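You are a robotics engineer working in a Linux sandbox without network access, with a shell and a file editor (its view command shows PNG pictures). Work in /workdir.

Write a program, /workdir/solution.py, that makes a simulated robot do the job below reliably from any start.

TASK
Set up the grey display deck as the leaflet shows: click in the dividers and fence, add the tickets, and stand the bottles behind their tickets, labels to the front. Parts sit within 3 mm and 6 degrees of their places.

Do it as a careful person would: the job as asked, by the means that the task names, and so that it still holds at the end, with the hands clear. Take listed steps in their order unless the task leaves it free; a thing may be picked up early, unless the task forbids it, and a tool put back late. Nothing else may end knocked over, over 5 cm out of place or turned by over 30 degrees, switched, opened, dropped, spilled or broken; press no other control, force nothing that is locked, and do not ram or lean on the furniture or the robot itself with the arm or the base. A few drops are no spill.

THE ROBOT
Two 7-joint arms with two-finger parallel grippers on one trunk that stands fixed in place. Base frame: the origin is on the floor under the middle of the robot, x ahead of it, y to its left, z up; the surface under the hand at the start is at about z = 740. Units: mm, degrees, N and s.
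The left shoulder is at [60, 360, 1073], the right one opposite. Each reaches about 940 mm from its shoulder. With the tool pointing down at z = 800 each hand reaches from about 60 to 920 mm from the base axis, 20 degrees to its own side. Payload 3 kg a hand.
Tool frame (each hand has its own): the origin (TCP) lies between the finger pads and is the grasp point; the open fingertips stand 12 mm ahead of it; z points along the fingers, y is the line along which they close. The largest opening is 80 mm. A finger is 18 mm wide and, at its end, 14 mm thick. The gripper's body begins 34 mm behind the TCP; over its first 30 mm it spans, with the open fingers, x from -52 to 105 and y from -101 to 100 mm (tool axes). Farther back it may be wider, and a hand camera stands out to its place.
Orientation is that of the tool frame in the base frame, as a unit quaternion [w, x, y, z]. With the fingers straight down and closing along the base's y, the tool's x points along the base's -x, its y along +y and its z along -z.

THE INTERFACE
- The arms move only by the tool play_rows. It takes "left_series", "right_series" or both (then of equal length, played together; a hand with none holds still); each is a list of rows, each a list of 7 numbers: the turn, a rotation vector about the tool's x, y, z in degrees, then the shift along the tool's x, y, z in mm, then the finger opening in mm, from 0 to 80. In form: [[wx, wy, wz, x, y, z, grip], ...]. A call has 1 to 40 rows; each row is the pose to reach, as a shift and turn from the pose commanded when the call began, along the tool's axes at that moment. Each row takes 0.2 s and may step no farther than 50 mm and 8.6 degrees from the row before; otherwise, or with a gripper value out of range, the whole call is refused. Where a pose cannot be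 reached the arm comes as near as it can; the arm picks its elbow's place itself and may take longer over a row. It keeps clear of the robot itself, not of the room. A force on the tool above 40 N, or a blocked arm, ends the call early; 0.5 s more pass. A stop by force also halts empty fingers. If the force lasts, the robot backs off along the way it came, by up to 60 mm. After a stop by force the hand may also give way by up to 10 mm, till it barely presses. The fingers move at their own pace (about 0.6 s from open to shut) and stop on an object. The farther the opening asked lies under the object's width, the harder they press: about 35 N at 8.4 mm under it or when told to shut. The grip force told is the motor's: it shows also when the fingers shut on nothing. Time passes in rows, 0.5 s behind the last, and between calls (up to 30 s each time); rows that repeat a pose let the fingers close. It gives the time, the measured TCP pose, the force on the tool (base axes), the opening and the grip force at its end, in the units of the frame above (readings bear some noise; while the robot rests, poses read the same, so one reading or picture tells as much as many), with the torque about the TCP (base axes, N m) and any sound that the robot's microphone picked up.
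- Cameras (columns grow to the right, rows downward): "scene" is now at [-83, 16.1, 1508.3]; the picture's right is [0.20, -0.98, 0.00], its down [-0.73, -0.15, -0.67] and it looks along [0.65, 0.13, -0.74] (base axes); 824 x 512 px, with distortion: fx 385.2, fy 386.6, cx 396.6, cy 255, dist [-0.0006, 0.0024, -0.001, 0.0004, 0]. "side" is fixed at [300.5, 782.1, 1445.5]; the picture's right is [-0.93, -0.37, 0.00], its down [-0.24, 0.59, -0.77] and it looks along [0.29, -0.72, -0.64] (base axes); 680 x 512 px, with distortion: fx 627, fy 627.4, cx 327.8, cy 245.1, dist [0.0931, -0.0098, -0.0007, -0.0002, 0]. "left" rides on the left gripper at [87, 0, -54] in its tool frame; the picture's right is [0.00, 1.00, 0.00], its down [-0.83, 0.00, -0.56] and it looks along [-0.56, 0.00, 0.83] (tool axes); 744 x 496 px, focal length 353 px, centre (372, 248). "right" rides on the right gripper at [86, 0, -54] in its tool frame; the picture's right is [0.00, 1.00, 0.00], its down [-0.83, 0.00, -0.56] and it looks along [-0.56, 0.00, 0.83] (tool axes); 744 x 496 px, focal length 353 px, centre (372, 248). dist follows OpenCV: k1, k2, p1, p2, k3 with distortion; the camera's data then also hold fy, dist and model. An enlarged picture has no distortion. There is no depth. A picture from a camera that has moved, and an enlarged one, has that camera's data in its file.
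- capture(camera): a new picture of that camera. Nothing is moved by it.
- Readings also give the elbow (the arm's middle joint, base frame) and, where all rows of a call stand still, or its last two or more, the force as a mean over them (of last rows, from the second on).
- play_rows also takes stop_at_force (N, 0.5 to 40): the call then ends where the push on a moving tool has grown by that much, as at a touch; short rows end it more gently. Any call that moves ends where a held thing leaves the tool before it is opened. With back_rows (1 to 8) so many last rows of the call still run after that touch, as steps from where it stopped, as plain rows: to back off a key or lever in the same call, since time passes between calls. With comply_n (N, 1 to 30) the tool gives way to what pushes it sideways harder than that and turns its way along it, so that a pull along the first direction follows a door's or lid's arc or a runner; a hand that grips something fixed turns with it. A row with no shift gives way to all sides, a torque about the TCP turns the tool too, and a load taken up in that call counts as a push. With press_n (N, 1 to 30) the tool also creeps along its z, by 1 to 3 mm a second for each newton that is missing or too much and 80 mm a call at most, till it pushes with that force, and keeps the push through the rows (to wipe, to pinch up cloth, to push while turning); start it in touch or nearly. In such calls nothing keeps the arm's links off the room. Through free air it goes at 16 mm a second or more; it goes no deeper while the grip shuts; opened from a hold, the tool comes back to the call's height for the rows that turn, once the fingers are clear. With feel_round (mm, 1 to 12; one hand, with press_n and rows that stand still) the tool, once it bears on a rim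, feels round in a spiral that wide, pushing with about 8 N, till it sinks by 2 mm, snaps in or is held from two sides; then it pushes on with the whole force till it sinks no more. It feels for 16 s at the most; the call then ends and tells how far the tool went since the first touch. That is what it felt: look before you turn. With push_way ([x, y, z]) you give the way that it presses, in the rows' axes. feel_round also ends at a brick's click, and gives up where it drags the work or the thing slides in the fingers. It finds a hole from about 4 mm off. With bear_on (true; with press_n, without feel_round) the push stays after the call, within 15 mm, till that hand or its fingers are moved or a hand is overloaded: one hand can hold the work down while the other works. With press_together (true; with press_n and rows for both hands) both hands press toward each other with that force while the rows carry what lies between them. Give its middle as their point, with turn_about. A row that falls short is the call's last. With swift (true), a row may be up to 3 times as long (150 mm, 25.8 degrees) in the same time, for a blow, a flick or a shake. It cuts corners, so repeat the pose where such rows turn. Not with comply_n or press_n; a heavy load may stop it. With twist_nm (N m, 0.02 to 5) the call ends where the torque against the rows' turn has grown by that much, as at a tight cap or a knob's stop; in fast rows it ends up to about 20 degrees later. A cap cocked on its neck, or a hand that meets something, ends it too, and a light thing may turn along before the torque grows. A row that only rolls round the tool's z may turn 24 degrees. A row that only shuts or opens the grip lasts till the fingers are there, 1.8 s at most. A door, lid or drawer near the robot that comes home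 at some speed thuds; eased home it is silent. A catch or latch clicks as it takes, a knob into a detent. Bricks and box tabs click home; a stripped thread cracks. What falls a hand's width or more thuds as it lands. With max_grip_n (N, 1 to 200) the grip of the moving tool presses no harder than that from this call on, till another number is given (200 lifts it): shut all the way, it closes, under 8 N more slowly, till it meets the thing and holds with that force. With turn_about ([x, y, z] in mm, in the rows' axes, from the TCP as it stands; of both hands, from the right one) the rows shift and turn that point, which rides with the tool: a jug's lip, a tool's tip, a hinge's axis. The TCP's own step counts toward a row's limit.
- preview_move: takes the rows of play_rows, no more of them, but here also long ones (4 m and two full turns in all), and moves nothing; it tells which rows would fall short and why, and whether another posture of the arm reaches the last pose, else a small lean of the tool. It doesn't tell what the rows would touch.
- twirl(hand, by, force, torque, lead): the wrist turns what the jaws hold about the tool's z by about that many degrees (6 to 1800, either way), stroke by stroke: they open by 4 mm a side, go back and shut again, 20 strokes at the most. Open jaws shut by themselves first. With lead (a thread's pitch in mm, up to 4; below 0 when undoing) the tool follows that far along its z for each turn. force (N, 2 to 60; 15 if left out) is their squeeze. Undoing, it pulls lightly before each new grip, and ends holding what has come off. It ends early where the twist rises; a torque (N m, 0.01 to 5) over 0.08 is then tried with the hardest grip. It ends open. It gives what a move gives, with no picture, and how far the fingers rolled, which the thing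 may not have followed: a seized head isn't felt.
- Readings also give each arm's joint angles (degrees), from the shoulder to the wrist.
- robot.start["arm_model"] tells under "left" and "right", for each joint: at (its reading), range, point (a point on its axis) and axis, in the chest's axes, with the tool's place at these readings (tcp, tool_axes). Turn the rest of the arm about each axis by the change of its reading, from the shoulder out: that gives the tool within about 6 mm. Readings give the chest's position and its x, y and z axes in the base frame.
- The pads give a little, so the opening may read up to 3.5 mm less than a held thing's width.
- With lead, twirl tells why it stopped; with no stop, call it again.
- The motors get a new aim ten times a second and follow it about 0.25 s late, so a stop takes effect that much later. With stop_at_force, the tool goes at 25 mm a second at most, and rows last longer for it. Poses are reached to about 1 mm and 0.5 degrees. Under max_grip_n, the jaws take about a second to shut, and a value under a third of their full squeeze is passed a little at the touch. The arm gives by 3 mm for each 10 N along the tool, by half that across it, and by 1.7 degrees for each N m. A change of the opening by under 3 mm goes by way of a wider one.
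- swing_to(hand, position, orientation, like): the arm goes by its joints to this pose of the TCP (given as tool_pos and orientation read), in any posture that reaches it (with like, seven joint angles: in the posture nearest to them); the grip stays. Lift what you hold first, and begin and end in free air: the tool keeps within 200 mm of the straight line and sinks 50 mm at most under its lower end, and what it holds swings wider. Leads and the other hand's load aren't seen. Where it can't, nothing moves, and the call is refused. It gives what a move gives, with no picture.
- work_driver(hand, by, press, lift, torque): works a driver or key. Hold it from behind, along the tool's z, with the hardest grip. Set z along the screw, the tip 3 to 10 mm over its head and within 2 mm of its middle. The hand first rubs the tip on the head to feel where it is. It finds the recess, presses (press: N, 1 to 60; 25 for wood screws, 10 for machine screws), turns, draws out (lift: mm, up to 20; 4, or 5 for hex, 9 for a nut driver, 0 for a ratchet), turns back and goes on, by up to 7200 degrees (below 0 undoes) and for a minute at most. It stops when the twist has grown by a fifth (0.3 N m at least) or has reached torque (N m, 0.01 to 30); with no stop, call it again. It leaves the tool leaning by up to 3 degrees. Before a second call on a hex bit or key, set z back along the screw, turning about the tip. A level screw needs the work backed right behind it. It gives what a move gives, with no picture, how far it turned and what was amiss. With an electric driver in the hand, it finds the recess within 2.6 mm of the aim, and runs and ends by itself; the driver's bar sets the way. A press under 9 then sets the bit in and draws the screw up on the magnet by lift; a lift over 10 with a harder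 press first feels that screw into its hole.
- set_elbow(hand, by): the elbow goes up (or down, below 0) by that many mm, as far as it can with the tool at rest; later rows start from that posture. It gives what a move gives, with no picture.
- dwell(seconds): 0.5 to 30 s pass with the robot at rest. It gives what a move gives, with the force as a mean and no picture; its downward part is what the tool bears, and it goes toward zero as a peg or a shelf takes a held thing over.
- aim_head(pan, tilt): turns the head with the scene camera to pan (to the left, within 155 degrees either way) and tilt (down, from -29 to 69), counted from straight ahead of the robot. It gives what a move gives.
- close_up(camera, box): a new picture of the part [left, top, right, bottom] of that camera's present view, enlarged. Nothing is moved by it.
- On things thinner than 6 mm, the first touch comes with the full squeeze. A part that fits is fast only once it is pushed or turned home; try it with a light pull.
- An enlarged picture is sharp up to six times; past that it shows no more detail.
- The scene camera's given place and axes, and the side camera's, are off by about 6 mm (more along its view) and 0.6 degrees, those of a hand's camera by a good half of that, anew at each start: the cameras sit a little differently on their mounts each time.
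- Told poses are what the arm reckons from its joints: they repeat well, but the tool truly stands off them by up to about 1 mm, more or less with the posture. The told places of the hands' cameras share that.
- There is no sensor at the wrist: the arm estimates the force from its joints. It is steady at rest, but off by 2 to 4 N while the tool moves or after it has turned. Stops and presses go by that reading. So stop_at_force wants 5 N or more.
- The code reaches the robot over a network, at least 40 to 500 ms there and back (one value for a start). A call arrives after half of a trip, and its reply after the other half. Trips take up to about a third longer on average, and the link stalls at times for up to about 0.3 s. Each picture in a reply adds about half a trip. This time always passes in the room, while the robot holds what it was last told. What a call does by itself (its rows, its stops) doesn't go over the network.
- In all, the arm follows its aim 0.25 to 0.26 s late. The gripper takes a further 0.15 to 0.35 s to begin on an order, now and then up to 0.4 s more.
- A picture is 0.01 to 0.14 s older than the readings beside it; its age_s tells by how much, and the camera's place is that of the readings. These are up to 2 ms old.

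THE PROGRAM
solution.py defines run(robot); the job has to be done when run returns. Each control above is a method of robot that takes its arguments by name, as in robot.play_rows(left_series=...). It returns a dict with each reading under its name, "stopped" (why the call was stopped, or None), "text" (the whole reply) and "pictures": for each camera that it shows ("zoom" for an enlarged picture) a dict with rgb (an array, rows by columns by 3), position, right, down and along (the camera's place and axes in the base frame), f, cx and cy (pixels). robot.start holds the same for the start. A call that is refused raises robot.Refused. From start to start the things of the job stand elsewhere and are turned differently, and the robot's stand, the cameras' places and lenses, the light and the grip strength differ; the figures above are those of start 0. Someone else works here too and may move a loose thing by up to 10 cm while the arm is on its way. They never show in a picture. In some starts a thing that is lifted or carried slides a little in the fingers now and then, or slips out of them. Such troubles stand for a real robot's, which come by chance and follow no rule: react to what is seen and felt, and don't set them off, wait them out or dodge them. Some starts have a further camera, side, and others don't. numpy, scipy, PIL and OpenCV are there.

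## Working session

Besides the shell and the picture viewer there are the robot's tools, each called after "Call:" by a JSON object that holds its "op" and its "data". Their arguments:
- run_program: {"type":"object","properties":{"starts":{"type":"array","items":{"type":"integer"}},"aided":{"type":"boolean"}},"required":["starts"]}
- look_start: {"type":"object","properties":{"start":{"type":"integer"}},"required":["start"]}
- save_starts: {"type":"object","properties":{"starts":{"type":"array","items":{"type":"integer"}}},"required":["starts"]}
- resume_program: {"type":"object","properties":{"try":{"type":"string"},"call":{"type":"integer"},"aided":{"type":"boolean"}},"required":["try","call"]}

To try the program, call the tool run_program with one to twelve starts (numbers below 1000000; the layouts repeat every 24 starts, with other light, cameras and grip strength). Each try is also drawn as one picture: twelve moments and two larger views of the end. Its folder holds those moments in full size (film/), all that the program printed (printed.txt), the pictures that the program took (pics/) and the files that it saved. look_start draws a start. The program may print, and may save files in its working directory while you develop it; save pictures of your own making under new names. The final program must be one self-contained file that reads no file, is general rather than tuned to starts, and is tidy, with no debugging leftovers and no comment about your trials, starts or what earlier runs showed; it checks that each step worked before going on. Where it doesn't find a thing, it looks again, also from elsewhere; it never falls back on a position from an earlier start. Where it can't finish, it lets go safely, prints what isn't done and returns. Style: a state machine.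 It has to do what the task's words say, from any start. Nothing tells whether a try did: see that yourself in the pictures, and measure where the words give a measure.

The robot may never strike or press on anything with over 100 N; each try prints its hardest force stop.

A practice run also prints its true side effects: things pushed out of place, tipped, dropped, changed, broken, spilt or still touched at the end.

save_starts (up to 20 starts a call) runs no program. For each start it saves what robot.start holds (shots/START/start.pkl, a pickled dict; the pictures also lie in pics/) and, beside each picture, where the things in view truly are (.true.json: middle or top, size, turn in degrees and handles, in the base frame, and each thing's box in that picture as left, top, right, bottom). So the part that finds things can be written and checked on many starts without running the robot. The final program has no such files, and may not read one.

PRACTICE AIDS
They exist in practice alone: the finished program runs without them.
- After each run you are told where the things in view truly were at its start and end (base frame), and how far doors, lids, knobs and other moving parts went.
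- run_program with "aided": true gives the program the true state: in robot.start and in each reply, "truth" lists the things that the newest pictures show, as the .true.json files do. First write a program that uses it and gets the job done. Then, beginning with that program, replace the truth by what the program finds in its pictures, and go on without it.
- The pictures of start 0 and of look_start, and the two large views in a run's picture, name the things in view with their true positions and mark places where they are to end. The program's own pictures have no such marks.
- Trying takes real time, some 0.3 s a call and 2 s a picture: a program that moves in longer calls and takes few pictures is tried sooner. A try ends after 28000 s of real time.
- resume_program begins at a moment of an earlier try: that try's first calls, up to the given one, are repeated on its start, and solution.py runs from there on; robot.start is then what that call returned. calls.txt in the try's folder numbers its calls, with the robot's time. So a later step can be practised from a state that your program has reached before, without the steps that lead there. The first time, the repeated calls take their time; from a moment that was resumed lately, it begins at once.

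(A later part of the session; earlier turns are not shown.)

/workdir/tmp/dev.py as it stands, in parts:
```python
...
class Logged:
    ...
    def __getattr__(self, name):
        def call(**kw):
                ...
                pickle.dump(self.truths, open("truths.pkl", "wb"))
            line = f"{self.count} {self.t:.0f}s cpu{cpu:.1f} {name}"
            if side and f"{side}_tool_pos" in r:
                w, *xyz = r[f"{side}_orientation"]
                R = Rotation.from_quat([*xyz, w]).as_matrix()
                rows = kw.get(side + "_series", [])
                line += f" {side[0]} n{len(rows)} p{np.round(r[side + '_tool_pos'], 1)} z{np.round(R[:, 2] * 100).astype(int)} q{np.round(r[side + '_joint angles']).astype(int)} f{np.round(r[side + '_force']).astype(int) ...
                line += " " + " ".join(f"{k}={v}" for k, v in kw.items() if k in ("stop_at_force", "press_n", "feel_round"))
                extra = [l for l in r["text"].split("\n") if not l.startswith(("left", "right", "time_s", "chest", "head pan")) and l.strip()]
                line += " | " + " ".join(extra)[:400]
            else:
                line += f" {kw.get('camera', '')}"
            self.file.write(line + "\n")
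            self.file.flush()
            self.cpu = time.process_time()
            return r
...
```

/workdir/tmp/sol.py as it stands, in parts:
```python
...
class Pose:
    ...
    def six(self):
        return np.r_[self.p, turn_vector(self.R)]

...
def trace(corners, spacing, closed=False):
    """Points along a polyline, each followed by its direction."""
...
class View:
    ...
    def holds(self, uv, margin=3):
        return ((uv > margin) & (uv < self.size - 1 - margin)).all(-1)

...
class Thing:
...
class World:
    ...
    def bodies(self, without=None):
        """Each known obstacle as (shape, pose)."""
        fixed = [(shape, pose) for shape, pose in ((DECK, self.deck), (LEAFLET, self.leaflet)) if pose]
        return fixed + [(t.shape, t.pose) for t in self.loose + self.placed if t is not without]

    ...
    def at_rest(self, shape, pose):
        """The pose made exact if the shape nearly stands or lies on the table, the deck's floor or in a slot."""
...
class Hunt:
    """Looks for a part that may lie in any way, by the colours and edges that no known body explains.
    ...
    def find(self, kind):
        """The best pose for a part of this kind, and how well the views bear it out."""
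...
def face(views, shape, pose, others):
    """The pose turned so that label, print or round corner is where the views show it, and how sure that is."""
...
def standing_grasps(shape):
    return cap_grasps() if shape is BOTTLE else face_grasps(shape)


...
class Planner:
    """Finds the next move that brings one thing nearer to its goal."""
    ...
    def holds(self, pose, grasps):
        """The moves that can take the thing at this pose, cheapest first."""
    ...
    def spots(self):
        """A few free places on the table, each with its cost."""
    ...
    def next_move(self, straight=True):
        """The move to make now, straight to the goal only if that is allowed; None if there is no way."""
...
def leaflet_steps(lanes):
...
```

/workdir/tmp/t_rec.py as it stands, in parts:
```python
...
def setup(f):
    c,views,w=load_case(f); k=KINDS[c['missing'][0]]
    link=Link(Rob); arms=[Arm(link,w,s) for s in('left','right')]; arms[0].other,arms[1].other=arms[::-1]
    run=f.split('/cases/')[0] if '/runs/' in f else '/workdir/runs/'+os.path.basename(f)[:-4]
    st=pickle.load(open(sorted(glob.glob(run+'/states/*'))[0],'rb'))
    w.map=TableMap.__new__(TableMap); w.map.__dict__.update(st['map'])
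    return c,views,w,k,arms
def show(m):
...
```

```bash
cd /workdir && cat > tmp/lg <<'EOF'
#!/bin/bash
awk -v a=$2 -v b=$3 '$1>=a && $1<=b' /workdir/runs/$1/log.txt | grep -v "still\|  deck" | cut -c1-${4:-165}
EOF
chmod +x tmp/lg; echo 14; tmp/lg 020_start14 246 350; tmp/lg 020_start14 391 472;  echo 13; tmp/lg 020_start13 200 285; grep -n "40 N\|force" runs/020_start13/trace.txt | grep -v stop_at | cut -c1-300
```

```text
14
246 531s DROP fence [ 64.9 -43.2  92.4]
247 532s carry: the right arm was stopped: the held thing left the tool
261 560s   hunt fence 0.72 0.85 [717.4 -91.5 757.1] TRUE d[-0.4  0.5  0.9] yaw -0 tilt 107/104.4
261 560s == the fence right cost 9.6 grasp [ 96. -14.   4.] 8.0 skew 4.0 tilt 13 to [544.6 -97.9 866.7] 30 relay
263 585s  sight 0.88 [-0.4 -0.4 -0.3 -0.   0.  -0.1] TRUE d[-0.8  0.8  0.5] yaw -0 tilt 107/104.4
265 587s  sight 0.96 [-0.4 -0.4  0.  -0.   0.  -0. ] TRUE d[-0.9  1.2  0.2] yaw -0 tilt 107/104.4
268 592s  touched False 11.1 [-0.8  0.   0.1]
268 592s approach: the fingertips did not come to rest on the fence
278 616s   hunt fence 0.67 0.82 [ 687.3 -100.7  754.2] TRUE d[-0.3 -0.3  0.8] yaw 0 tilt 147/147.3
278 616s == the fence right cost -14.0 grasp [ 0.  -8.5 13.9] 0 skew 0.0 tilt 0 to [690.7 -96.6 767.7] 98 
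280 635s  sight 0.79 [-1.3  1.3  1.3  0.   1.4 -1. ] TRUE d[-0.8  0.6  2.6] yaw 0 tilt 147/147.3
282 637s  sight 0.72 [-1.7 -0.7 -0.8  0.   0.1 -1.8] TRUE d[-1.   2.4  1.6] yaw -1 tilt 145/147.3
284 641s  touched True -23.4 [ 1.2 -0.6  5.5]
284 641s approach: the fingertips did not come to rest on the fence
295 664s   hunt fence 0.65 0.86 [ 686.3 -101.1  754.1] TRUE d[-0.3  0.1  0.9] yaw 0 tilt 147/147.6
295 664s == the fence right cost -14.0 grasp [-0.   8.4 13.9] 0 skew 0.0 tilt 0 to [689.6 -97.  767.6] -82 
298 683s  sight 0.74 [ 2.9  1.3 -1.7  0.  -0.6 -0.4] TRUE d[-0.5  2.8 -1.1] yaw 0 tilt 147/147.6
300 685s  sight 0.96 [ 1.5 -1.8  2.5  0.   0.3  0.2] TRUE d[-0.9  4.3  2. ] yaw 0 tilt 147/147.6
302 688s  touched True -23.9 [ 0.8 -0.5  5.2]
302 688s approach: the fingertips did not come to rest on the fence
313 711s   hunt fence 0.71 0.87 [ 685.2 -100.8  754.2] TRUE d[-0.2 -0.2  0.8] yaw -0 tilt 147/148.0
313 711s == the fence right cost -14.0 grasp [-0.   8.4 13.8] 0 skew 0.0 tilt 0 to [688.4 -96.7 767.7] -83 
316 730s  sight 0.73 [ 2.4 -0.3  0.9 -0.  -1.4 -0.9] TRUE d[-0.3  1.9  1.8] yaw -0 tilt 147/147.9
318 732s  sight 0.63 [-1.6  2.1 -2.  -0.   1.2  0.3] TRUE d[ 0.6  0.8 -1.1] yaw 0 tilt 143/148.0
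320 736s  touched True -2.4 [ 0.5 -1.1  5.6]
321 737s  dragged [-4.4  4.1 -0. ] None [ 2.6 -2.2  6.6]
331 760s   hunt fence 0.79 0.98 [ 657.3 -100.   743.9] TRUE d[-0.3  0.   1.1] yaw -0 tilt 99/97.6
331 760s == the fence right cost 10.3 grasp [-96. -14.   4.] 8.0 skew 8.0 tilt 1 to [547.9 -94.6 866.7] 60 relay
334 786s  sight 0.78 [ 0.8  0.1 -0.   0.   0.  -0. ] TRUE d[-0.2 -0.8  0.7] yaw -0 tilt 99/99.5
336 788s  sight 0.86 [ 0.1  0.   0.  -0.   0.   0.1] TRUE d[-0.1 -0.9  0.7] yaw -0 tilt 99/99.5
338 792s  touched True 0.7 [-0.3 -0.3  6. ]
339 793s  gap 6.6 [ 0.2 -1.6 -0.9]
346 804s  passing [53.6 86.4] [ 4.5  0.3 -0.1 -0.6 -0.  -0.1] TRUE d[-1.  -0.7 -0.9] yaw 0 tilt 37/35.0 TRUE d[-3.  -4.8 -0.6] yaw 0 tilt 37/35.6
348 810s  gap 3.5 [0.6 0.1 0.5]
391 881s DROP whitener ticket [13.5 -0.2 31.5]
392 882s carry: the left arm was stopped: the held thing left the tool
402 902s   hunt whitener ticket 0.64 0.80 [667.9  78.9 753.3] TRUE d[-0.9  0.1 -0.3] yaw -180 tilt 63/59.9
402 902s == the whitener ticket left cost -13.1 grasp [-13.  -12.4  30. ] 0 skew 0.0 tilt 0 to [643.1  89.7 743.7] -73 
405 916s  sight 0.84 [ 0.1  0.6 -0.  -0.  -0.1  0.1] TRUE d[-1.2  0.   0.3] yaw -0 tilt 63/59.9
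407 918s  sight 0.81 [-0.1 -0.6 -0.4 -0.  -0.4  0.5] TRUE d[-0.5 -0.1  0. ] yaw -1 tilt 63/59.9
410 923s  touched False 10.2 [ 0.4 -1.7  1.1]
410 923s approach: the fingertips did not come to rest on the whitener ticket
420 944s   hunt whitener ticket 0.67 0.81 [662.7  77.5 743.3] TRUE d[-0.7  0.5  0.7] yaw 0 tilt 98/96.7
420 944s == the whitener ticket left cost -13.9 grasp [  0.  -13.9  22.4] 0 skew 0.0 tilt 0 to [644.1  80.7 746.8] -81 
423 957s  sight 0.61 [-0.6  0.5  1.2  0.  -0.  -0. ] TRUE d[-1.8 -0.3  0.4] yaw 0 tilt 98/97.6
425 958s  sight 0.90 [ 0.3 -0.7 -1.8 -0.   0.1  0. ] TRUE d[-0.1  0.2 -0.5] yaw 0 tilt 98/97.6
427 962s  touched True -1.6 [-2.3 -0.3  5.2]
428 963s  dragged [ 0.6  5.7 -0. ] None [-0.4 -3.7  5. ]
438 984s   hunt whitener ticket 0.65 0.70 [663.3  81.7 743.5] TRUE d[-0.3  0.3  0.5] yaw 1 tilt 98/96.7
438 984s == the whitener ticket left cost 14.4 grasp [-21. -14.   4.] 8.0 skew 4.0 tilt 4 to [527.4 -82.7 867.6] -120 relay
441 999s  sight 0.90 [ 0.2  0.5 -0.2  0.  -0.2  0. ] TRUE d[-0.1  0.5  0.2] yaw 0 tilt 98/97.6
443 1001s  sight 0.98 [ 0.5  0.1  0.  -0.   0.1 -0.1] TRUE d[-0.2  0.9  0.3] yaw 0 tilt 98/97.6
445 1005s  touched True 0.1 [-2.   0.9  4.6]
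446 1006s  gap 6.6 [-0.4  0.3 -0.9]
453 1017s  passing [90.1 87.3] [ 0.  -0.4  0.  -0.2  0.  -0. ] TRUE d[-0.3  0.6  0.9] yaw -0 tilt 51/50.0 TRUE d[-0.2  0.5  0.6] yaw -0 tilt 51/50.2
455 1022s  gap 3.5 [0.1 0.2 0.2]
462 1036s carry: the right arm was stopped: stopped in row 1 (right hand): the held thing left the tool; the commanded pose is now the measured one
472 1061s   hunt whitener ticket 0.54 0.75 [580.2 -84.  757.6] TRUE d[-1.2  0.   1.4] yaw 180 tilt 0/1.0
472 1061s choose: there is no way to take the whitener ticket
13
200 470s DROP fence [40.5  0.1 25.7]
201 472s carry: the right arm was stopped: the held thing left the tool
211 495s   hunt fence 0.66 0.82 [642.    0.6 761.3] TRUE d[-1.   0.4  1.7] yaw -0 tilt 99/100.3
211 495s == the fence left cost 9.9 grasp [96. 14.  4.] 8.0 skew -4.0 tilt 5 to [544.6  97.9 866.1] -30 relay
214 522s  sight 0.76 [ 1.1  0.2  1.2  0.  -0.3  0. ] TRUE d[0.5 1.  1.2] yaw -0 tilt 99/99.5
216 524s  sight 0.87 [-0.5  0.   0.1 -0.   0.1  0.1] TRUE d[0.4 0.6 1.2] yaw -0 tilt 99/99.5
218 528s  touched False 6.6 [ 0.9 -1.6 -0.4]
218 528s approach: the fingertips did not come to rest on the fence
228 548s   hunt fence 0.89 0.92 [614.2   3.4 744. ] TRUE d[-0.2  0.6  1. ] yaw 0 tilt 99/96.5
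228 548s == the fence left cost -9.3 grasp [  0.  -13.8  22. ] 0 skew 0.0 tilt 0 to [618.    3.8 746.4] 92 
231 571s  sight 0.45 [ 0.7  0.1 -0.  -0.   0.  -0.1] TRUE d[-0.2 -0.   1.3] yaw 0 tilt 99/99.5
233 574s  sight 0.65 [ 0.9  0.   1.1 -0.  -0.1  0.3] TRUE d[ 1.  -0.8  1.5] yaw 0 tilt 99/99.5
235 578s  touched True -7.1 [-0.5 -0.4  5.7]
235 578s approach: the fingertips did not come to rest on the fence
245 600s   hunt fence 0.92 0.93 [613.6   3.3 744.3] TRUE d[0.4 0.7 0.7] yaw 0 tilt 99/95.8
245 600s == the fence left cost -10.2 grasp [ -0.  -13.8  22. ] 0 skew 0.0 tilt 0 to [617.4   3.7 746.4] 92 
248 622s  sight 0.45 [ 0.5  0.1 -0.3 -0.  -0.2 -0. ] TRUE d[0.1 0.3 1.2] yaw 0 tilt 99/99.5
250 624s  sight 0.58 [ 1.1 -0.   1.  -0.  -0.1  0.3] TRUE d[ 1.1 -0.7  1.4] yaw 0 tilt 99/99.5
252 628s  touched True -2.9 [0.4 1.  5.9]
253 630s  dragged [-11.3  -1.6  -0. ] None [ 1.2 -0.9  8. ]
262 651s   hunt fence 0.91 0.97 [602.3   1.5 744.4] TRUE d[0.7 0.5 0.6] yaw 0 tilt 99/96.2
262 651s == the fence left cost 11.7 grasp [-96.  14.   4.] 8.0 skew -4.0 tilt 5 to [547.9  94.6 866.1] -60 relay
265 677s  sight 0.88 [ 0.4 -0.1 -0.2  0.   0.1  0.3] TRUE d[0.5 0.9 1.2] yaw 0 tilt 99/99.5
267 680s  sight 0.95 [ 0.4  0.   0.2  0.  -0.2 -0.1] TRUE d[0.7 1.3 1.3] yaw 0 tilt 99/99.5
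269 684s  touched True 0.1 [-0.3  1.8  6.1]
270 685s  gap 7.0 [ 0.4  1.  -0.3]
277 699s  passing [38.7 90. ] [ 2.9  1.3 -0.   3.3 -0.2  0.1] TRUE d[-0.4  0.4  0.8] yaw -1 tilt 38/35.4 TRUE d[-2.1  2.7  0.6] yaw -1 tilt 38/38.7
279 704s  gap 3.5 [ 0.4  0.3 -0.2]
417:270 685s cpu0.0 play_rows l n1 p[614.1  97.2 759.5] z[  10    0 -100] q[ 20  39   5 114 -14  22 -54] f[0 1 1] gap 7.0  | stops so far: 1, the hardest at 40 N stopped in row 1 (left hand): the force on the tool passed its limit at 40 N (the readings are from after the stop); the commanded pose is
419:271 687s cpu0.0 play_rows l n4 p[613.8  97.4 789.2] z[  10    0 -100] q[ 19  35   6 116 -13  24 -55] f[0 1 0] gap 7.0  | stops so far: 1, the hardest at 40 N
420:272 689s cpu0.4 play_rows l n4 p[613.3  97.8 849.9] z[  10    0 -100] q[ 17  28   8 118 -12  30 -56] f[1 0 0] gap 7.0  | stops so far: 1, the hardest at 40 N
421:273 691s cpu0.0 swing_to l n0 p[508.1 182.9 877.4] z[-71 -41 -57] q[ -2  31  12 109  26  86 -62] f[-1 -1  1] gap 7.0  | stops so far: 1, the hardest at 40 N
422:274 692s cpu0.0 play_rows l n1 p[508.  182.6 877.3] z[-71 -40 -58] q[ -2  31  12 110  26  86 -62] f[-1  0  0] gap 7.0  | stops so far: 1, the hardest at 40 N
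423:275 697s cpu0.4 swing_to r n0 p[507.4  71.  930.2] z[ 50  29 -81] q[ 78  21 -34 133  -2  -5 -67] f[ 0 -3 -2] gap 18.0  | stops so far: 1, the hardest at 40 N
424:276 699s cpu0.0 play_rows r n1 p[507.   71.3 930.4] z[ 50  29 -81] q[ 78  21 -34 133  -2  -5 -67] f[ 0 -3 -1] gap 20.0  | stops so far: 1, the hardest at 40 N
428:279 704s cpu0.0 play_rows r n1 p[536.1  84.  885.3] z[ 54  32 -78] q[ 69  31 -26 127  -3 -13 -66] f[1 0 0] gap 3.5  | stops so far: 1, the hardest at 40 N
430:280 706s cpu0.0 play_rows l n1 p[508.  182.5 877.4] z[-71 -40 -58] q[ -2  31  12 110  26  86 -62] f[-1  0  0] gap 13.9  | stops so far: 1, the hardest at 40 N
431:281 708s cpu0.0 play_rows l n4 p[550.1 207.8 912.5] z[-71 -40 -58] q[ -4  33  11 100  24  94 -61] f[-1 -1  0] gap 13.9  | stops so far: 1, the hardest at 40 N
432:282 712s cpu0.4 play_rows l n14 p[ 369.2  540.  1108.1] z[   0   -1 -100] q[-25 -36  -5 147  -3  69 -47] f[ 1 -2  1] gap 13.9  | stops so far: 1, the hardest at 40 N
433:283 714s cpu0.4 swing_to r n0 p[483.  199.9 830.6] z[   0    0 -100] q[ 47  44   7  90  -7  46 -51] f[ 1 -1  1] gap 3.5  | stops so far: 1, the hardest at 40 N
434:284 716s cpu0.0 play_rows r n3 p[483.1 199.3 789.4] z[   0    0 -100] q[ 47  49   7  88  -7  44 -51] f[0 0 1] gap 3.5  | stops so far: 1, the hardest at 40 N
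435:285 717s cpu0.0 play_rows r n2 p[483.1 199.1 777.2] z[   0    0 -100] q[ 47  50   7  88  -8  42 -50] f[1 0 1] gap 3.5  | stops so far: 1, the hardest at 40 N
436:286 718s cpu0.0 play_rows r n1 p[482.9 199.  776.7] z[   0    0 -100] q[ 47  50   7  88  -8  42 -51] f[0 0 1] gap 3.5  | stops so far: 1, the hardest at 40 N
439:288 722s cpu0.0 play_rows r n1 p[483.  199.4 762.9] z[   0    0 -100] q[ 47  52   7  87  -8  41 -51] f[1 0 0] gap 19.4  | stops so far: 1, the hardest at 40 N
440:289 724s cpu0.0 play_rows r n4 p[483.8 198.7 807.8] z[   0    1 -100] q[ 46  47   8  89  -8  44 -51] f[ 1  0 -1] gap 19.4  | stops so far: 1, the hardest at 40 N
442:290 729s cpu3.7 play_rows r n6 p[481.7 200.1 893. ] z[   0    0 -100] q[ 46  38   9  90  -7  52 -51] f[ 0 -1  0] gap 17.4  | stops so far: 1, the hardest at 40 N
445:292 732s cpu0.1 play_rows r n5 p[484.2 200.  790.8] z[   0    0 -100] q[ 46  49   8  88  -9  44 -50] f[0 0 0] gap 17.4  | stops so far: 1, the hardest at 40 N
449:295 736s cpu0.0 play_rows r n1 p[483.4 199.9 768.4] z[   0    0 -100] q[ 47  51   6  87  -8  42 -51] f[0 1 0] gap 3.2  | stops so far: 1, the hardest at 40 N
451:296 738s cpu0.0 play_rows r n4 p[483.  200.  799.3] z[   0    0 -100] q[ 47  48   7  89  -8  44 -51] f[ 0  0 -1] gap 3.2  | stops so far: 1, the hardest at 40 N
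452:297 742s cpu0.5 play_rows r n18 p[681.1  -0.2 803.3] z[   0    0 -100] q[ 28  50   2  84  -2  46 -59] f[0 1 0] gap 3.2  | stops so far: 1, the hardest at 40 N
458:300 746s cpu0.6 play_rows r n2 p[679.9  -4.1 791.2] z[   0    0 -100] q[ 28  51   2  84  -2  46 -59] f[0 2 0] gap 3.2  | stops so far: 1, the hardest at 40 N
459:301 747s cpu0.0 play_rows r n1 p[680.   -2.8 791.3] z[   0   -1 -100] q[ 29  51   2  84  -2  46 -59] f[0 0 0] gap 3.2  | stops so far: 1, the hardest at 40 N
460:302 748s cpu0.0 play_rows r n1 p[679.9  -3.  791.9] z[   1    0 -100] q[ 29  50   2  84  -2  45 -59] f[1 0 0] gap 3.2  | stops so far: 1, the hardest at 40 N
466:305 751s cpu0.6 play_rows r n1 p[679.8  -4.1 789.3] z[   0    0 -100] q[ 28  51   2  84  -2  45 -59] f[ 0  0 -1] gap 3.2  | stops so far: 1, the hardest at 40 N
467:306 752s cpu0.0 play_rows r n1 p[679.9  -3.1 790. ] z[   0    0 -100] q[ 28  51   2  84  -2  46 -59] f[ 0  0 -1] gap 3.2  | stops so far: 1, the hardest at 40 N
471:308 756s cpu0.0 play_rows r n9 p[680.1  -3.7 778.4] z[   0   -1 -100] q[ 28  52   2  84  -2  44 -59] f[-7 -5 21] gap 3.2 press_n=22 | stops so far: 1, the hardest at 40 N
473:309 758s cpu0.0 play_rows r n1 p[680.   -3.8 778.4] z[   0   -1 -100] q[ 28  52   2  84  -2  44 -59] f[1 0 1] gap 18.3  | stops so far: 1, the hardest at 40 N
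474:310 760s cpu0.0 play_rows r n4 p[679.5  -2.9 812.1] z[   0   -1 -100] q[ 28  48   2  85  -3  47 -59] f[ 1  1 -1] gap 18.3  | stops so far: 1, the hardest at 40 N
480:313 768s cpu1.9 play_rows r n21 p[ 374.  -541.  1111.5] z[  -1    0 -100] q[ -9 -37 -18 146 -11  70 -40] f[0 3 2] gap 18.3  | stops so far: 1, the hardest at 40 N
481:314 769s cpu0.0 play_rows r n1 p[ 370.2 -539.9 1108.8] z[   0    0 -100] q[-10 -38 -18 147 -12  70 -39] f[1 3 2] gap 18.3  | stops so far: 1, the hardest at 40 N
482:315 774s cpu0.4 play_rows l n17 p[569.2  81.2 844.9] z[   0    0 -100] q[  9  27  19 120 -15  35 -38] f[1 1 0] gap 18.0  | stops so far: 1, the hardest at 40 N
485:317 776s cpu0.1 play_rows l n3 p[569.3  80.5 792. ] z[   0    0 -100] q[ 11  34  16 119 -18  30 -36] f[ 1  0 -1] gap 18.0  | stops so far: 1, the hardest at 40 N
489:320 780s cpu0.0 play_rows l n1 p[569.8  79.9 767.8] z[  -1    0 -100] q[ 12  37  15 118 -19  28 -35] f[1 0 1] gap 3.5  | stops so far: 1, the hardest at 40 N
491:321 782s cpu0.0 play_rows l n4 p[569.9  80.8 797.1] z[  -1    0 -100] q[ 11  33  17 119 -18  31 -36] f[0 1 0] gap 3.5  | stops so far: 1, the hardest at 40 N
492:322 785s cpu0.4 play_rows l n8 p[650.6  68.9 805.5] z[   1    0 -100] q[  9  42  18 101 -20  40 -52] f[0 2 2] gap 3.5  | stops so far: 1, the hardest at 40 N
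498:325 788s cpu0.6 play_rows l n2 p[650.5  68.9 791.9] z[   0    0 -100] q[  9  44  18 100 -20  40 -52] f[1 1 2] gap 3.5  | stops so far: 1, the hardest at 40 N
499:326 789s cpu0.0 play_rows l n1 p[650.6  68.9 791.8] z[   0    0 -100] q[  9  44  18 100 -20  40 -52] f[0 0 1] gap 3.5  | stops so far: 1, the hardest at 40 N
500:327 790s cpu0.0 play_rows l n1 p[650.3  67.4 791.3] z[   1    0 -100] q[  9  44  18 101 -20  38 -52] f[1 0 0] gap 3.5  | stops so far: 1, the hardest at 40 N
506:330 793s cpu0.6 play_rows l n1 p[650.1  68.7 788.7] z[   0    0 -100] q[  9  44  18 100 -20  39 -52] f[-1  0  0] gap 3.5  | stops so far: 1, the hardest at 40 N
510:332 797s cpu0.0 play_rows l n9 p[651.   68.2 777.3] z[   0    0 -100] q[ 10  46  18 100 -21  38 -51] f[-7  5 22] gap 3.5 press_n=22 | stops so far: 1, the hardest at 40 N
512:333 800s cpu0.0 play_rows l n1 p[650.8  68.1 777.4] z[   0    0 -100] q[ 10  46  18 100 -20  38 -51] f[1 1 1] gap 17.4  | stops so far: 1, the hardest at 40 N
513:334 801s cpu0.0 play_rows l n4 p[650.4  69.2 811.3] z[   0    0 -100] q[  9  41  19 101 -19  41 -52] f[1 2 0] gap 17.4  | stops so far: 1, the hardest at 40 N
514:335 803s cpu0.0 play_rows l n6 p[650.3  70.5 809.4] z[   0    0 -100] q[  9  42  19 101 -19  41 -52] f[2 0 0] gap 0.0  | stops so far: 1, the hardest at 40 N
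515:336 806s cpu0.0 play_rows l n9 p[651.9  70.2 799.1] z[   1    0 -100] q[  9  43  18 101 -20  39 -52] f[ 0  5 15] gap 0.0 press_n=15 | stops so far: 1, the hardest at 40 N
517:337 808s cpu0.0 play_rows l n5 p[649.1  71.  837.4] z[  -1    0 -100] q[  8  38  20 102 -18  43 -53] f[0 1 1] gap 0.0  | stops so far: 1, the hardest at 40 N
< truncated lines 137-159 >
...9 -13 130  22 -18 -93] f[ 2  0 -2] gap 6.7  | stops so far: 1, the hardest at 40 N
572:373 890s cpu0.0 play_rows l n1 p[532.3 -60.9 880.8] z[ 56 -32 -77] q[ 60  29 -13 130  22 -18 -93] f[ 2  1 -2] gap 6.7  | stops so far: 1, the hardest at 40 N
573:374 894s cpu0.4 swing_to r n0 p[ 556.9 -151.2  917.2] z[-32  76 -56] q[ -3  22  11 119  54  70 -72] f[ 0  2 -3] gap 18.3  | stops so far: 1, the hardest at 40 N
574:375 895s cpu0.0 play_rows r n1 p[ 557.  -151.5  917.4] z[-32  76 -56] q[ -3  22  11 119  54  70 -72] f[ 0  2 -2] gap 20.3  | stops so far: 1, the hardest at 40 N
578:378 901s cpu0.0 play_rows r n1 p[ 535.8 -117.3  885.4] z[-33  78 -54] q[ -1  25  13 122  58  66 -74] f[0 0 0] gap 3.5  | stops so far: 1, the hardest at 40 N
580:379 902s cpu0.0 play_rows l n1 p[533.  -60.8 881. ] z[ 56 -32 -77] q[ 61  30 -14 130  23 -18 -93] f[ 1  1 -1] gap 19.7  | stops so far: 1, the hardest at 40 N
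581:380 904s cpu0.0 play_rows l n4 p[499.2 -41.6 927.4] z[ 56 -32 -77] q[ 73  20 -23 138  29 -16 -97] f[ 2 -2 -1] gap 19.7  | stops so far: 1, the hardest at 40 N
582:381 909s cpu0.4 swing_to l n0 p[ 369.8  539.9 1109.6] z[   0    0 -100] q[-39 -36   8 147   5  69 -54] f[ 0 -3  1] gap 19.7  | stops so far: 1, the hardest at 40 N
583:382 910s cpu0.0 play_rows l n1 p[ 370.2  539.9 1108.5] z[   0    0 -100] q[-39 -36   8 147   5  69 -54] f[ 0 -2  1] gap 19.7  | stops so far: 1, the hardest at 40 N
584:383 913s cpu0.4 swing_to r n0 p[500.1 135.9 796.4] z[-49  10 -87] q[  28   53   20   81    9   66 -131] f[ 0 -2  1] gap 3.5  | stops so far: 1, the hardest at 40 N
585:384 914s cpu0.0 play_rows r n1 p[499.8 136.  795.5] z[-49  11 -86] q[  27   54   20   81    9   66 -131] f[ 0 -3  1] gap 3.5  | stops so far: 1, the hardest at 40 N
586:385 915s cpu0.0 play_rows r n2 p[500.1 136.  783. ] z[-49  11 -87] q[  28   55   20   81    9   64 -131] f[ 0 -3  0] gap 3.5  | stops so far: 1, the hardest at 40 N
587:386 916s cpu0.0 play_rows r n1 p[499.7 136.3 781.7] z[-49  10 -87] q[  28   55   20   81    9   64 -131] f[ 0 -2  1] gap 3.5  | stops so far: 1, the hardest at 40 N
588:387 917s cpu0.0 play_rows r n1 p[499.4 136.1 782.2] z[-49  10 -86] q[  28   55   20   80    9   65 -131] f[ 0 -3  0] gap 3.5  | stops so far: 1, the hardest at 40 N
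591:389 921s cpu0.0 play_rows r n1 p[500.1 136.1 769.5] z[-50  10 -86] q[  28   57   20   80    9   64 -132] f[0 0 0] gap 20.6  | stops so far: 1, the hardest at 40 N
592:390 923s cpu0.0 play_rows r n4 p[521.5 130.7 808.3] z[-50  10 -86] q[  26   55   20   77    8   70 -131] f[1 0 0] gap 20.6  | stops so far: 1, the hardest at 40 N
594:391 930s cpu0.9 play_rows r n28 p[483.1 140.4 845.5] z[   1    0 -100] q[ 70  38 -22 103  19  43  50] f[0 6 3] gap 18.6  | stops so far: 1, the hardest at 40 N
597:393 932s cpu0.1 play_rows r n3 p[475.4 140.9 792.3] z[   0    0 -100] q[ 70  43 -21 102  23  39  48] f[-1  5  3] gap 18.6  | stops so far: 1, the hardest at 40 N
601:396 936s cpu0.0 play_rows r n1 p[475.9 141.3 769.7] z[   0    0 -100] q[ 69  46 -20 101  24  37  48] f[ 1 -1  1] gap 3.5  | stops so far: 1, the hardest at 40 N
603:397 938s cpu0.0 play_rows r n4 p[475.9 141.2 799.9] z[   0    0 -100] q[ 70  42 -21 102  22  40  48] f[1 0 0] gap 3.5  | stops so far: 1, the hardest at 40 N
604:398 940s cpu0.6 play_rows r n4 p[475.5 140.7 859.9] z[   0    0 -100] q[ 71  36 -23 104  19  45  50] f[ 1 -1 -2] gap 3.5  | stops so far: 1, the hardest at 40 N
605:399 944s cpu0.0 swing_to r n0 p[650.5  -0.5 859.3] z[   0    0 -100] q[ 25  40   7  93  -6  48 -55] f[ 2 -3 -3] gap 3.5  | stops so far: 1, the hardest at 40 N
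606:400 945s cpu0.0 play_rows r n4 p[651.6  -0.2 806.5] z[   0    0 -100] q[ 26  45   7  92  -7  43 -54] f[ 1 -4 -2] gap 3.5  | stops so far: 1, the hardest at 40 N
612:403 948s cpu0.5 play_rows r n2 p[651.4   1.2 792.4] z[   0    0 -100] q[ 26  47   7  91  -8  42 -55] f[ 1 -4 -2] gap 3.5  | stops so far: 1, the hardest at 40 N
618:406 951s cpu0.6 play_rows r n1 p[651.3   0.9 790.4] z[   0    0 -100] q[ 26  47   7  91  -8  42 -55] f[ 1 -5 -2] gap 3.5  | stops so far: 1, the hardest at 40 N
619:407 952s cpu0.0 play_rows r n1 p[651.4   2.  790.3] z[  -1    0 -100] q[ 26  48   7  91  -7  43 -54] f[ 2 -5 -1] gap 3.5  | stops so far: 1, the hardest at 40 N
620:408 953s cpu0.0 play_rows r n1 p[651.    1.7 791.3] z[   0    0 -100] q[ 26  47   7  91  -8  42 -54] f[ 2 -4 -2] gap 3.5  | stops so far: 1, the hardest at 40 N
624:410 958s cpu0.0 play_rows r n9 p[651.9   2.5 779.4] z[   1    0 -100] q[ 26  49   6  90  -8  41 -54] f[-9 -3 23] gap 3.5 press_n=22 | stops so far: 1, the hardest at 40 N
626:411 960s cpu0.0 play_rows r n1 p[651.6   2.5 779.5] z[   1    0 -100] q[ 26  49   7  91  -8  41 -54] f[-1  0  1] gap 18.6  | stops so far: 1, the hardest at 40 N
627:412 962s cpu0.0 play_rows r n4 p[651.4   1.6 812.5] z[   0    1 -100] q[ 25  45   7  92  -7  43 -55] f[-1 -1  1] gap 18.6  | stops so far: 1, the hardest at 40 N
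628:413 964s cpu0.0 play_rows r n6 p[650.5   1.1 808.6] z[   0    1 -100] q[ 25  45   8  92  -8  43 -54] f[0 0 1] gap 0.0  | stops so far: 1, the hardest at 40 N
629:414 966s cpu0.0 play_rows r n9 p[652.7   1.2 800. ] z[   1    0 -100] q[ 25  46   7  92  -8  42 -54] f[-3 -3 16] gap 0.0 press_n=15 | stops so far: 1, the hardest at 40 N
631:415 968s cpu0.0 play_rows r n5 p[650.    0.9 837.2] z[   0    1 -100] q[ 24  42   8  93  -7  45 -54] f[-2  0  1] gap 0.0  | stops so far: 1, the hardest at 40 N
637:418 975s cpu1.0 play_rows r n20 p[ 372.1 -540.  1111.6] z[  -1   -1 -100] q[-14 -36 -13 146  -9  70 -42] f[0 3 2] gap 0.0  | stops so far: 1, the hardest at 40 N
638:419 976s cpu0.0 play_rows r n1 p[ 370.2 -540.3 1109.5] z[   0    1 -100] q[-14 -37 -14 146  -8  70 -43] f[0 2 2] gap 0.0  | stops so far: 1, the hardest at 40 N
639:420 981s cpu0.4 play_rows l n18 p[536.4  23.7 850.4] z[ -4 -17 -98] q[  5  27  28 123  -6  30 110] f[ 0 -3  2] gap 17.7  | stops so far: 1, the hardest at 40 N
640:421 982s cpu0.0 play_rows l n1 p[538.5  24.9 849.6] z[ -4 -17 -98] q[  6  27  27 122  -4  30 109] f[-2 -3  3] gap 17.7  | stops so far: 1, the hardest at 40 N
643:423 984s cpu0.1 play_rows l n3 p[535.9  16.3 797. ] z[ -5 -17 -99] q[ 17  33  17 120   1  25 105] f[-2 -3  3] gap 17.7  | stops so far: 1, the hardest at 40 N
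647:426 989s cpu0.0 play_rows l n1 p[535.4  13.3 773. ] z[ -5 -16 -99] q[ 21  36  14 119   4  23 103] f[0 0 0] gap 3.2  | stops so far: 1, the hardest at 40 N
649:427 990s cpu0.0 play_rows l n4 p[535.5  13.1 803.7] z[ -5 -17 -98] q[ 20  32  14 120   5  26 103] f[ 0 -1 -1] gap 3.2  | stops so far: 1, the hardest at 40 N
650:428 994s cpu0.6 play_rows l n10 p[554.2  -5.2 843.5] z[ -6 -14 -99] q[ 18  31  18 114   0  35  85] f[0 0 0] gap 12.2  | stops so far: 1, the hardest at 40 N
652:429 995s cpu0.0 play_rows l n1 p[554.2  -5.2 843.6] z[ -6 -14 -99] q[ 18  31  18 114   0  35  85] f[0 0 0] gap 0.0  | stops so far: 1, the hardest at 40 N
654:430 997s cpu0.0 play_rows l n1 p[554.2  -5.2 843.6] z[ -6 -14 -99] q[ 18  31  18 114   0  35  85] f[0 0 0] gap 18.0  | stops so far: 1, the hardest at 40 N
655:431 998s cpu0.0 play_rows l n4 p[556.9   0.8 887.6] z[ -6 -14 -99] q[ 17  26  18 115   1  40  84] f[-1  0 -1] gap 18.0  | stops so far: 1, the hardest at 40 N
656:432 1003s cpu0.4 play_rows l n18 p[ 369.5  539.5 1109.8] z[   0    0 -100] q[-17 -37 -11 147  -7  69 -44] f[ 1  1 -2] gap 18.0  | stops so far: 1, the hardest at 40 N
657:433 1008s cpu0.5 play_rows r n18 p[ 523.7   16.7 1012.8] z[   1    0 -100] q[ 12  13  29 112  -8  56  79] f[-2  4  2] gap 0.0  | stops so far: 1, the hardest at 40 N
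659:435 1013s cpu0.5 play_rows r n13 p[ 522.2  -28.9 1012. ] z[   0    0 -100] q[  3   8  33 118  -6  55   4] f[-1  2  1] gap 0.0  | stops so far: 1, the hardest at 40 N
661:437 1018s cpu0.5 play_rows r n16 p[ 577.3  -38.2 1012.8] z[   0    0 -100] q[ -4  17  39 110 -13  57 -85] f[-1 -1  1] gap 0.0  | stops so far: 1, the hardest at 40 N
663:439 1021s cpu0.3 swing_to r n0 p[ 369.3 -540.1 1109.2] z[   0    0 -100] q[-39 -36   8 147   5  69 -55] f[-1  2  2] gap 0.0  | stops so far: 1, the hardest at 40 N
664:440 1022s cpu0.0 play_rows r n1 p[ 370.2 -540.3 1109.1] z[   0   -1 -100] q[-39 -36   8 147   5  69 -54] f[-1  2  2] gap 0.0  | stops so far: 1, the hardest at 40 N
673:442 1037s cpu10.0 play_rows l n19 p[517.5   3.9 840.2] z[   0    0 -100] q[ 20  27  17 121 -14  34 -34] f[ 1  2 -1] gap 19.7  | stops so far: 1, the hardest at 40 N
674:443 1038s cpu0.0 play_rows l n1 p[517.5   5.5 837.6] z[  -1    0 -100] q[ 20  27  17 120 -13  34 -35] f[ 1  2 -2] gap 19.7  | stops so far: 1, the hardest at 40 N
677:445 1040s cpu0.1 play_rows l n3 p[514.3   3.7 784.1] z[  -1    0 -100] q[ 22  34  15 119 -16  29 -33] f[ 1  2 -2] gap 19.7  | stops so far: 1, the hardest at 40 N
681:448 1044s cpu0.0 play_rows l n4 p[514.8   4.4 758.2] z[  -1    0 -100] q[ 23  38  14 118 -18  27 -32] f[-2  2  8] gap 20.0 press_n=6 | stops so far: 1, the hardest at 40 N
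683:449 1046s cpu0.0 play_rows l n1 p[516.4   4.1 759.6] z[  -1    0 -100] q[ 23  37  14 118 -18  26 -32] f[ 1  2 10] gap 6.7  | stops so far: 1, the hardest at 40 N
685:450 1048s cpu0.0 play_rows l n4 p[514.9   4.6 785.5] z[  -1    0 -100] q[ 22  34  15 120 -16  29 -33] f[ 1  1 -1] gap 6.7  | stops so far: 1, the hardest at 40 N
686:451 1050s cpu0.4 swing_to l n0 p[469.3  81.8 875.6] z[-71 -41 -57] q[  9  30  12 113  35  80 -59] f[-1 -1  1] gap 6.7  | stops so far: 1, the hardest at 40 N
687:452 1052s cpu0.0 play_rows l n1 p[469.   82.7 875.5] z[-71 -40 -58] q[  9  29  12 113  34  80 -58] f[0 0 0] gap 6.7  | stops so far: 1, the hardest at 40 N
688:453 1056s cpu0.7 swing_to r n0 p[ 387.1  111.9 1007.4] z[ 68 -18 -71] q[  52    8   14  123  -59   58 -187] f[-1  0  5] gap 0.0  | stops so far: 1, the hardest at 40 N
689:454 1058s cpu0.0 play_rows r n4 p[388.3 111.7 927.9] z[ 68 -19 -71] q[  56   17    9  124  -65   53 -178] f[-1  1  5] gap 20.0  | stops so far: 1, the hardest at 40 N
693:457 1063s cpu0.0 play_rows r n1 p[423.8 107.2 889.2] z[ 68 -19 -71] q[  54   23    7  121  -70   50 -175] f[ 1 -1  0] gap 3.5  | stops so far: 1, the hardest at 40 N
695:458 1065s cpu0.0 play_rows l n1 p[468.8  82.8 875.5] z[-70 -41 -58] q[  9  29  12 114  35  80 -58] f[-1 -1  2] gap 19.7  | stops so far: 1, the hardest at 40 N
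696:459 1067s cpu0.0 play_rows l n4 p[511.  107.7 910.5] z[-70 -41 -58] q[  7  30  10 106  32  87 -57] f[-1  0  2] gap 19.7  | stops so far: 1, the hardest at 40 N
697:460 1068s cpu0.4 play_rows l n2 p[510.6 107.2 930.7] z[-70 -41 -58] q[  6  28  10 106  32  89 -56] f[0 0 2] gap 19.7  | stops so far: 1, the hardest at 40 N
698:461 1071s cpu0.0 swing_to l n0 p[ 369.2  540.1 1109.5] z[   0    0 -100] q[-39 -36   8 147   5  69 -55] f[1 0 0] gap 19.7  | stops so far: 1, the hardest at 40 N
699:462 1072s cpu0.0 play_rows l n1 p[ 370.7  540.2 1109.3] z[   0    0 -100] q[-39 -36   8 147   5  69 -55] f[1 0 1] gap 19.7  | stops so far: 1, the hardest at 40 N
700:463 1076s cpu0.5 swing_to r n0 p[524.  22. 816.] z[-33  37 -87] q[  11   37   23  111   23   42 -119] f[ 0 -3 -6] gap 3.5  | stops so far: 1, the hardest at 40 N
701:464 1078s cpu0.0 play_rows r n2 p[524.6  22.2 796.2] z[-33  37 -87] q[  12   40   23  110   23   41 -120] f[ 0 -4 -6] gap 3.5  | stops so far: 1, the hardest at 40 N
702:465 1079s cpu0.0 play_rows r n2 p[523.7  22.3 781.8] z[-34  37 -86] q[  12   41   23  110   23   40 -120] f[ 0 -4 -6] gap 3.5  | stops so far: 1, the hardest at 40 N
703:466 1080s cpu0.0 play_rows r n1 p[525.2  22.3 781.6] z[-33  37 -87] q[  12   42   23  110   23   40 -120] f[ 0 -3 -6] gap 3.5  | stops so far: 1, the hardest at 40 N
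704:467 1081s cpu0.0 play_rows r n1 p[524.1  22.3 781.5] z[-33  37 -87] q[  12   41   23  110   23   40 -120] f[ 1 -3 -6] gap 3.5  | stops so far: 1, the hardest at 40 N
707:469 1085s cpu0.0 play_rows r n1 p[523.9  22.1 769.3] z[-34  37 -86] q[  12   43   23  109   22   39 -121] f[0 0 0] gap 20.6  | stops so far: 1, the hardest at 40 N
708:470 1086s cpu0.0 play_rows r n4 p[539.3   5.7 808.3] z[-34  37 -86] q[   9   39   23  110   22   44 -121] f[0 1 0] gap 20.6  | stops so far: 1, the hardest at 40 N
710:471 1089s cpu0.9 swing_to r n0 p[513.4  34.2 844.1] z[   0    0 -100] q[ 31  28  10 116  -8  36 -86] f[0 1 2] gap 20.6  | stops so far: 1, the hardest at 40 N
711:472 1091s cpu0.0 play_rows r n1 p[513.4  34.7 843.9] z[   0    0 -100] q[ 31  28  10 116  -8  36 -86] f[0 0 3] gap 18.6  | stops so far: 1, the hardest at 40 N
714:474 1093s cpu0.1 play_rows r n3 p[510.3  38.5 793.1] z[   0    0 -100] q[ 32  35   9 115 -10  31 -84] f[0 1 4] gap 18.6  | stops so far: 1, the hardest at 40 N
718:477 1097s cpu0.0 play_rows r n1 p[510.8  38.  768.7] z[   1    0 -100] q[ 33  38   8 114 -11  29 -84] f[-2 -1  0] gap 3.5  | stops so far: 1, the hardest at 40 N
720:478 1099s cpu0.0 play_rows r n4 p[510.8  38.  799.3] z[   1    0 -100] q[ 32  34   9 115 -10  31 -84] f[ 1 -1 -1] gap 3.5  | stops so far: 1, the hardest at 40 N
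721:479 1103s cpu0.5 play_rows r n14 p[651.1 -71.5 804.9] z[   0    0 -100] q[ 26  40   0 102   0  38 -64] f[0 1 0] gap 3.5  | stops so far: 1, the hardest at 40 N
727:482 1106s cpu0.6 play_rows r n2 p[651.4 -71.4 792.1] z[   0   -1 -100] q[ 26  42   0 101   0  38 -64] f[-1  1 -1] gap 3.5  | stops so far: 1, the hardest at 40 N
728:483 1107s cpu0.0 play_rows r n1 p[651.2 -71.6 792.1] z[   0    0 -100] q[ 26  42   0 101   0  37 -64] f[-1  1  0] gap 3.5  | stops so far: 1, the hardest at 40 N
734:486 1110s cpu0.6 play_rows r n1 p[651.1 -71.9 790.1] z[   1   -1 -100] q[ 26  42   0 101   0  37 -64] f[-1  0  0] gap 3.5  | stops so far: 1, the hardest at 40 N
735:487 1111s cpu0.0 play_rows r n1 p[651.3 -71.8 790.3] z[   0    0 -100] q[ 26  42   0 101   0  37 -64] f[0 0 0] gap 3.5  | stops so far: 1, the hardest at 40 N
739:489 1115s cpu0.0 play_rows r n9 p[652.  -71.  778.7] z[   0    0 -100] q[ 26  43   0 100   0  36 -64] f[-6 -3 22] gap 3.5 press_n=22 | stops so far: 1, the hardest at 40 N
741:490 1118s cpu0.0 play_rows r n1 p[651.7 -71.  778.8] z[   0    0 -100] q[ 26  43   0 101   0  36 -64] f[ 0  0 -1] gap 18.6  | stops so far: 1, the hardest at 40 N
742:491 1120s cpu0.0 play_rows r n4 p[650.6 -72.2 812.5] z[   0    0 -100] q[ 26  39   0 102  -1  39 -64] f[ 0  1 -1] gap 18.6  | stops so far: 1, the hardest at 40 N
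743:492 1122s cpu0.0 play_rows r n6 p[652.  -69.8 809. ] z[   0    1 -100] q[ 25  40   1 102   0  38 -64] f[-1  0  0] gap 0.0  | stops so far: 1, the hardest at 40 N
744:493 1124s cpu0.0 play_rows r n9 p[653.8 -69.7 800.3] z[   1    1 -100] q[ 25  41   1 101  -1  37 -64] f[-4  0 15] gap 0.0 press_n=15 | stops so far: 1, the hardest at 40 N
746:494 1126s cpu0.0 play_rows r n5 p[649.9 -70.4 835.5] z[  -1   -1 -100] q[ 25  37   1 102  -1  42 -63] f[-1  0 -1] gap 0.0  | stops so far: 1, the hardest at 40 N
751:497 1132s cpu0.4 play_rows r n18 p[ 371.2 -541.4 1109.4] z[   0    0 -100] q[ -9 -37 -18 146 -11  70 -40] f[-2  4  0] gap 0.0  | stops so far: 1, the hardest at 40 N
```

```bash
cd /workdir
sed -i 's/if not l.startswith(("left", "right", "time_s", "chest", "head pan"))/if not l.startswith(("left", "right", "time_s", "chest", "head pan", "stops so far"))/' tmp/dev.py; cat tmp/t_rec.py tmp/cs.py; ls runs/020_start14/cases runs/020_start14/states | tr '\n' ' '
```

```text
from cs import *
import time,types
class Rob:
    start=pickle.load(open('/workdir/shots/0/start.pkl','rb'))
def setup(f):
    c,views,w=load_case(f); k=KINDS[c['missing'][0]]
    link=Link(Rob); arms=[Arm(link,w,s) for s in('left','right')]; arms[0].other,arms[1].other=arms[::-1]
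    run=f.split('/cases/')[0] if '/runs/' in f else '/workdir/runs/'+os.path.basename(f)[:-4]
    st=pickle.load(open(sorted(glob.glob(run+'/states/*'))[0],'rb'))
    w.map=TableMap.__new__(TableMap); w.map.__dict__.update(st['map'])
    return c,views,w,k,arms
def show(m):
    if not m: return 'NONE'
    t=m.thing.pose@m.grasp.entry
    s=f"{m.arm.side} cost {m.cost:.1f} g{m.grasp.pose.p} skew {m.grasp.skew} slack {m.grasp.slack:.0f} tilt {180-t.lean:.0f} -> {m.target.p.round()} by {(m.target.p-m.thing.pose.p).round()} yaw {m.target.yaw:.0f} lean {m.target.lean:.0f}"
    if m.relay:
        s+=f"\n      relay apart {hands_apart(m.grasp,m.relay.grasp):.0f} g{m.relay.grasp.pose.p} tilt {180-m.relay.grasp.pose.lean:.0f} -> {m.relay.target.p.round()}"
        for x in (m,m.relay):
            tool=m.target@x.grasp.pose; q,st=x.arm.chain.inverse([tool]); s+=f"\n      {x.arm.side} z{tool.R[:,2]} x{tool.R[:,0]} q{q[0].round()} {st}"
    return s
if __name__=='__main__':
  for f in sys.argv[1:] or sorted(glob.glob('/workdir/tmp/cases/*.pkl')):
    c,views,w,k,arms=setup(f)
    pose=Hunt(views,w.bodies(),c['centre']-(170,170,0),c['centre']+(170,170,110)).find(k)[2]
    t=Thing(k,w.at_rest(k.shape,pose)); w.loose.append(t)
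    step=[s for s in leaflet_steps(['pine','whitener','rose']) if s.kind is k and not any(np.linalg.norm(p.pose.p-(w.deck@s.place).p)<5 for p in w.placed)][0]
    t0=time.process_time(); pl=Planner(w,arms,t,w.deck@step.place); m=pl.next_move() or pl.shove()
    print(f[-22:],k.name,middle(k.shape,t.pose),'%.1f'%t.pose.lean,'%.1fs'%(time.process_time()-t0)); print('  ',show(m))
from sv import *
def load_case(path):
    c=pickle.load(open(path,'rb')); views=[]
    for d in c['views']:
        p=Pose.of(d['pose'])
        v=View(dict(rgb=d['rgb'],position=p.p,right=p.R[:,0],down=p.R[:,1],along=p.R[:,2],f=d['f'],cx=d['centre'][0]+.5,cy=d['centre'][1]+.5),Mount(),[(hand(g,False),Pose.of(s)) for g,s in d['blockers']])
        views.append(v)
    w=World(c['table']); w.deck,w.leaflet=Pose.of(c['deck']),Pose.of(c['leaflet'])
    for n,s,placed in c['things']: (w.placed if placed else w.loose).append(Thing(KINDS[n],Pose.of(s)))
    return c,views,w
def crop(view,im,point,half=110):
    u,v=view.project(point); r=int(half*view.scale(point)); im=cv2.copyMakeBorder(im,r+400,r+400,r+400,r+400,cv2.BORDER_CONSTANT)
    u,v=int(np.clip(u,-390,view.size[0]+390))+400,int(np.clip(v,-390,view.size[1]+390))+400
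    return cv2.resize(im[v:v+2*r,u:u+2*r],(300,300),interpolation=cv2.INTER_AREA)
runs/020_start14/cases: 110.pkl 159.pkl 208.pkl 261.pkl 278.pkl 295.pkl 313.pkl 331.pkl 402.pkl 420.pkl 438.pkl 472.pkl 481.pkl 491.pkl 500.pkl 63.pkl 83.pkl  runs/020_start14/states: 110.pkl 138.pkl 159.pkl 184.pkl 208.pkl 235.pkl 261.pkl 278.pkl 295.pkl 313.pkl 331.pkl 359.pkl 383.pkl 402.pkl 420.pkl 438.pkl 44.pkl 472.pkl 481.pkl 491.pkl 500.pkl 63.pkl 83.pkl 
```

```bash
cd /workdir/tmp && cat > x.py <<'EOF'
from t_rec import *
f='/workdir/runs/020_start14/cases/472.pkl'
c,views,w,k,arms=setup(f)
pose=Hunt(views,w.bodies(),c['centre']-(170,170,0),c['centre']+(170,170,110)).find(k)[2]
print(pose.six(),pose.lean); p=w.at_rest(k.shape,pose); print(p.six(),p.lean)
t=Thing(k,*face(views,k.shape,p,w.bodies())); w.loose.append(t); print(t.pose.six(),t.pose.lean,t.sure)
step=leaflet_steps(['pine','whitener','rose'])[4]
pl=Planner(w,arms,t,w.deck@step.place); print(len(pl.lasts),pl.blocked,len(pl.holds(t.pose,standing_grasps(k.shape))),pl.spots())
print(show(pl.next_move()))
print([(x.kind.name,x.pose.p.round()) for x in w.loose])
EOF
python3 x.py; grep -a "^47[12] " ../runs/020_start14/log.txt | cut -c1-150
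```

```text
[579.55 -83.94 740.13   0.16   2.15 -19.88] 2.146708359207255
[580.24 -84.11 739.8    0.     0.   -19.88] 0.0
[580.24 -84.11 739.8    0.     0.   -19.88] 0.0 0.0
9 False 0 [(np.float64(1.2109596353849437), array([518.16, -34.63, 739.8 ])), (np.float64(1.2812166477476779), array([593.16, -34.65, 739.8 ])), (np.float64(1.4428734110691765), array([ 758.12, -184.7 ,  739.8 ])), (np.float64(1.5710500429173304), array([518.21, 130.37, 739.8 ])), (np.float64(1.616335518396236), array([ 503.14, -109.63,  739.8 ]))]
NONE
[('whitener bottle', array([568., 334., 762.])), ('pine bottle', array([668., 417., 762.])), ('pine bottle', array([655., 229., 761.])), ('whitener bottle', array([ 598., -105.,  762.])), ('rose bottle', array([852., 248., 740.])), ('rose bottle', array([897., 456., 763.])), ('rose ticket', array([637., 152., 739.])), ('pine ticket', array([591.,  60., 740.])), ('whitener ticket', array([580., -84., 740.]))]
472 1061s   hunt whitener ticket 0.54 0.75 [580.2 -84.  757.6] TRUE d[-1.2  0.   1.4] yaw 180 tilt 0/1.0
472 1061s   still whitener bottle 0.94 [ 0.6 -1.6  1.  -0.9 -1.5  0. ]
472 1061s   still pine ticket 0.82 [ 0.4 -0.6 -0.6  0.   0.  -0.3]
472 1061s   still whitener ticket 0.80 [-0.1  0.   0.3 -0.   0.  -0.6]
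472 1061s choose: there is no way to take the whitener ticket
```

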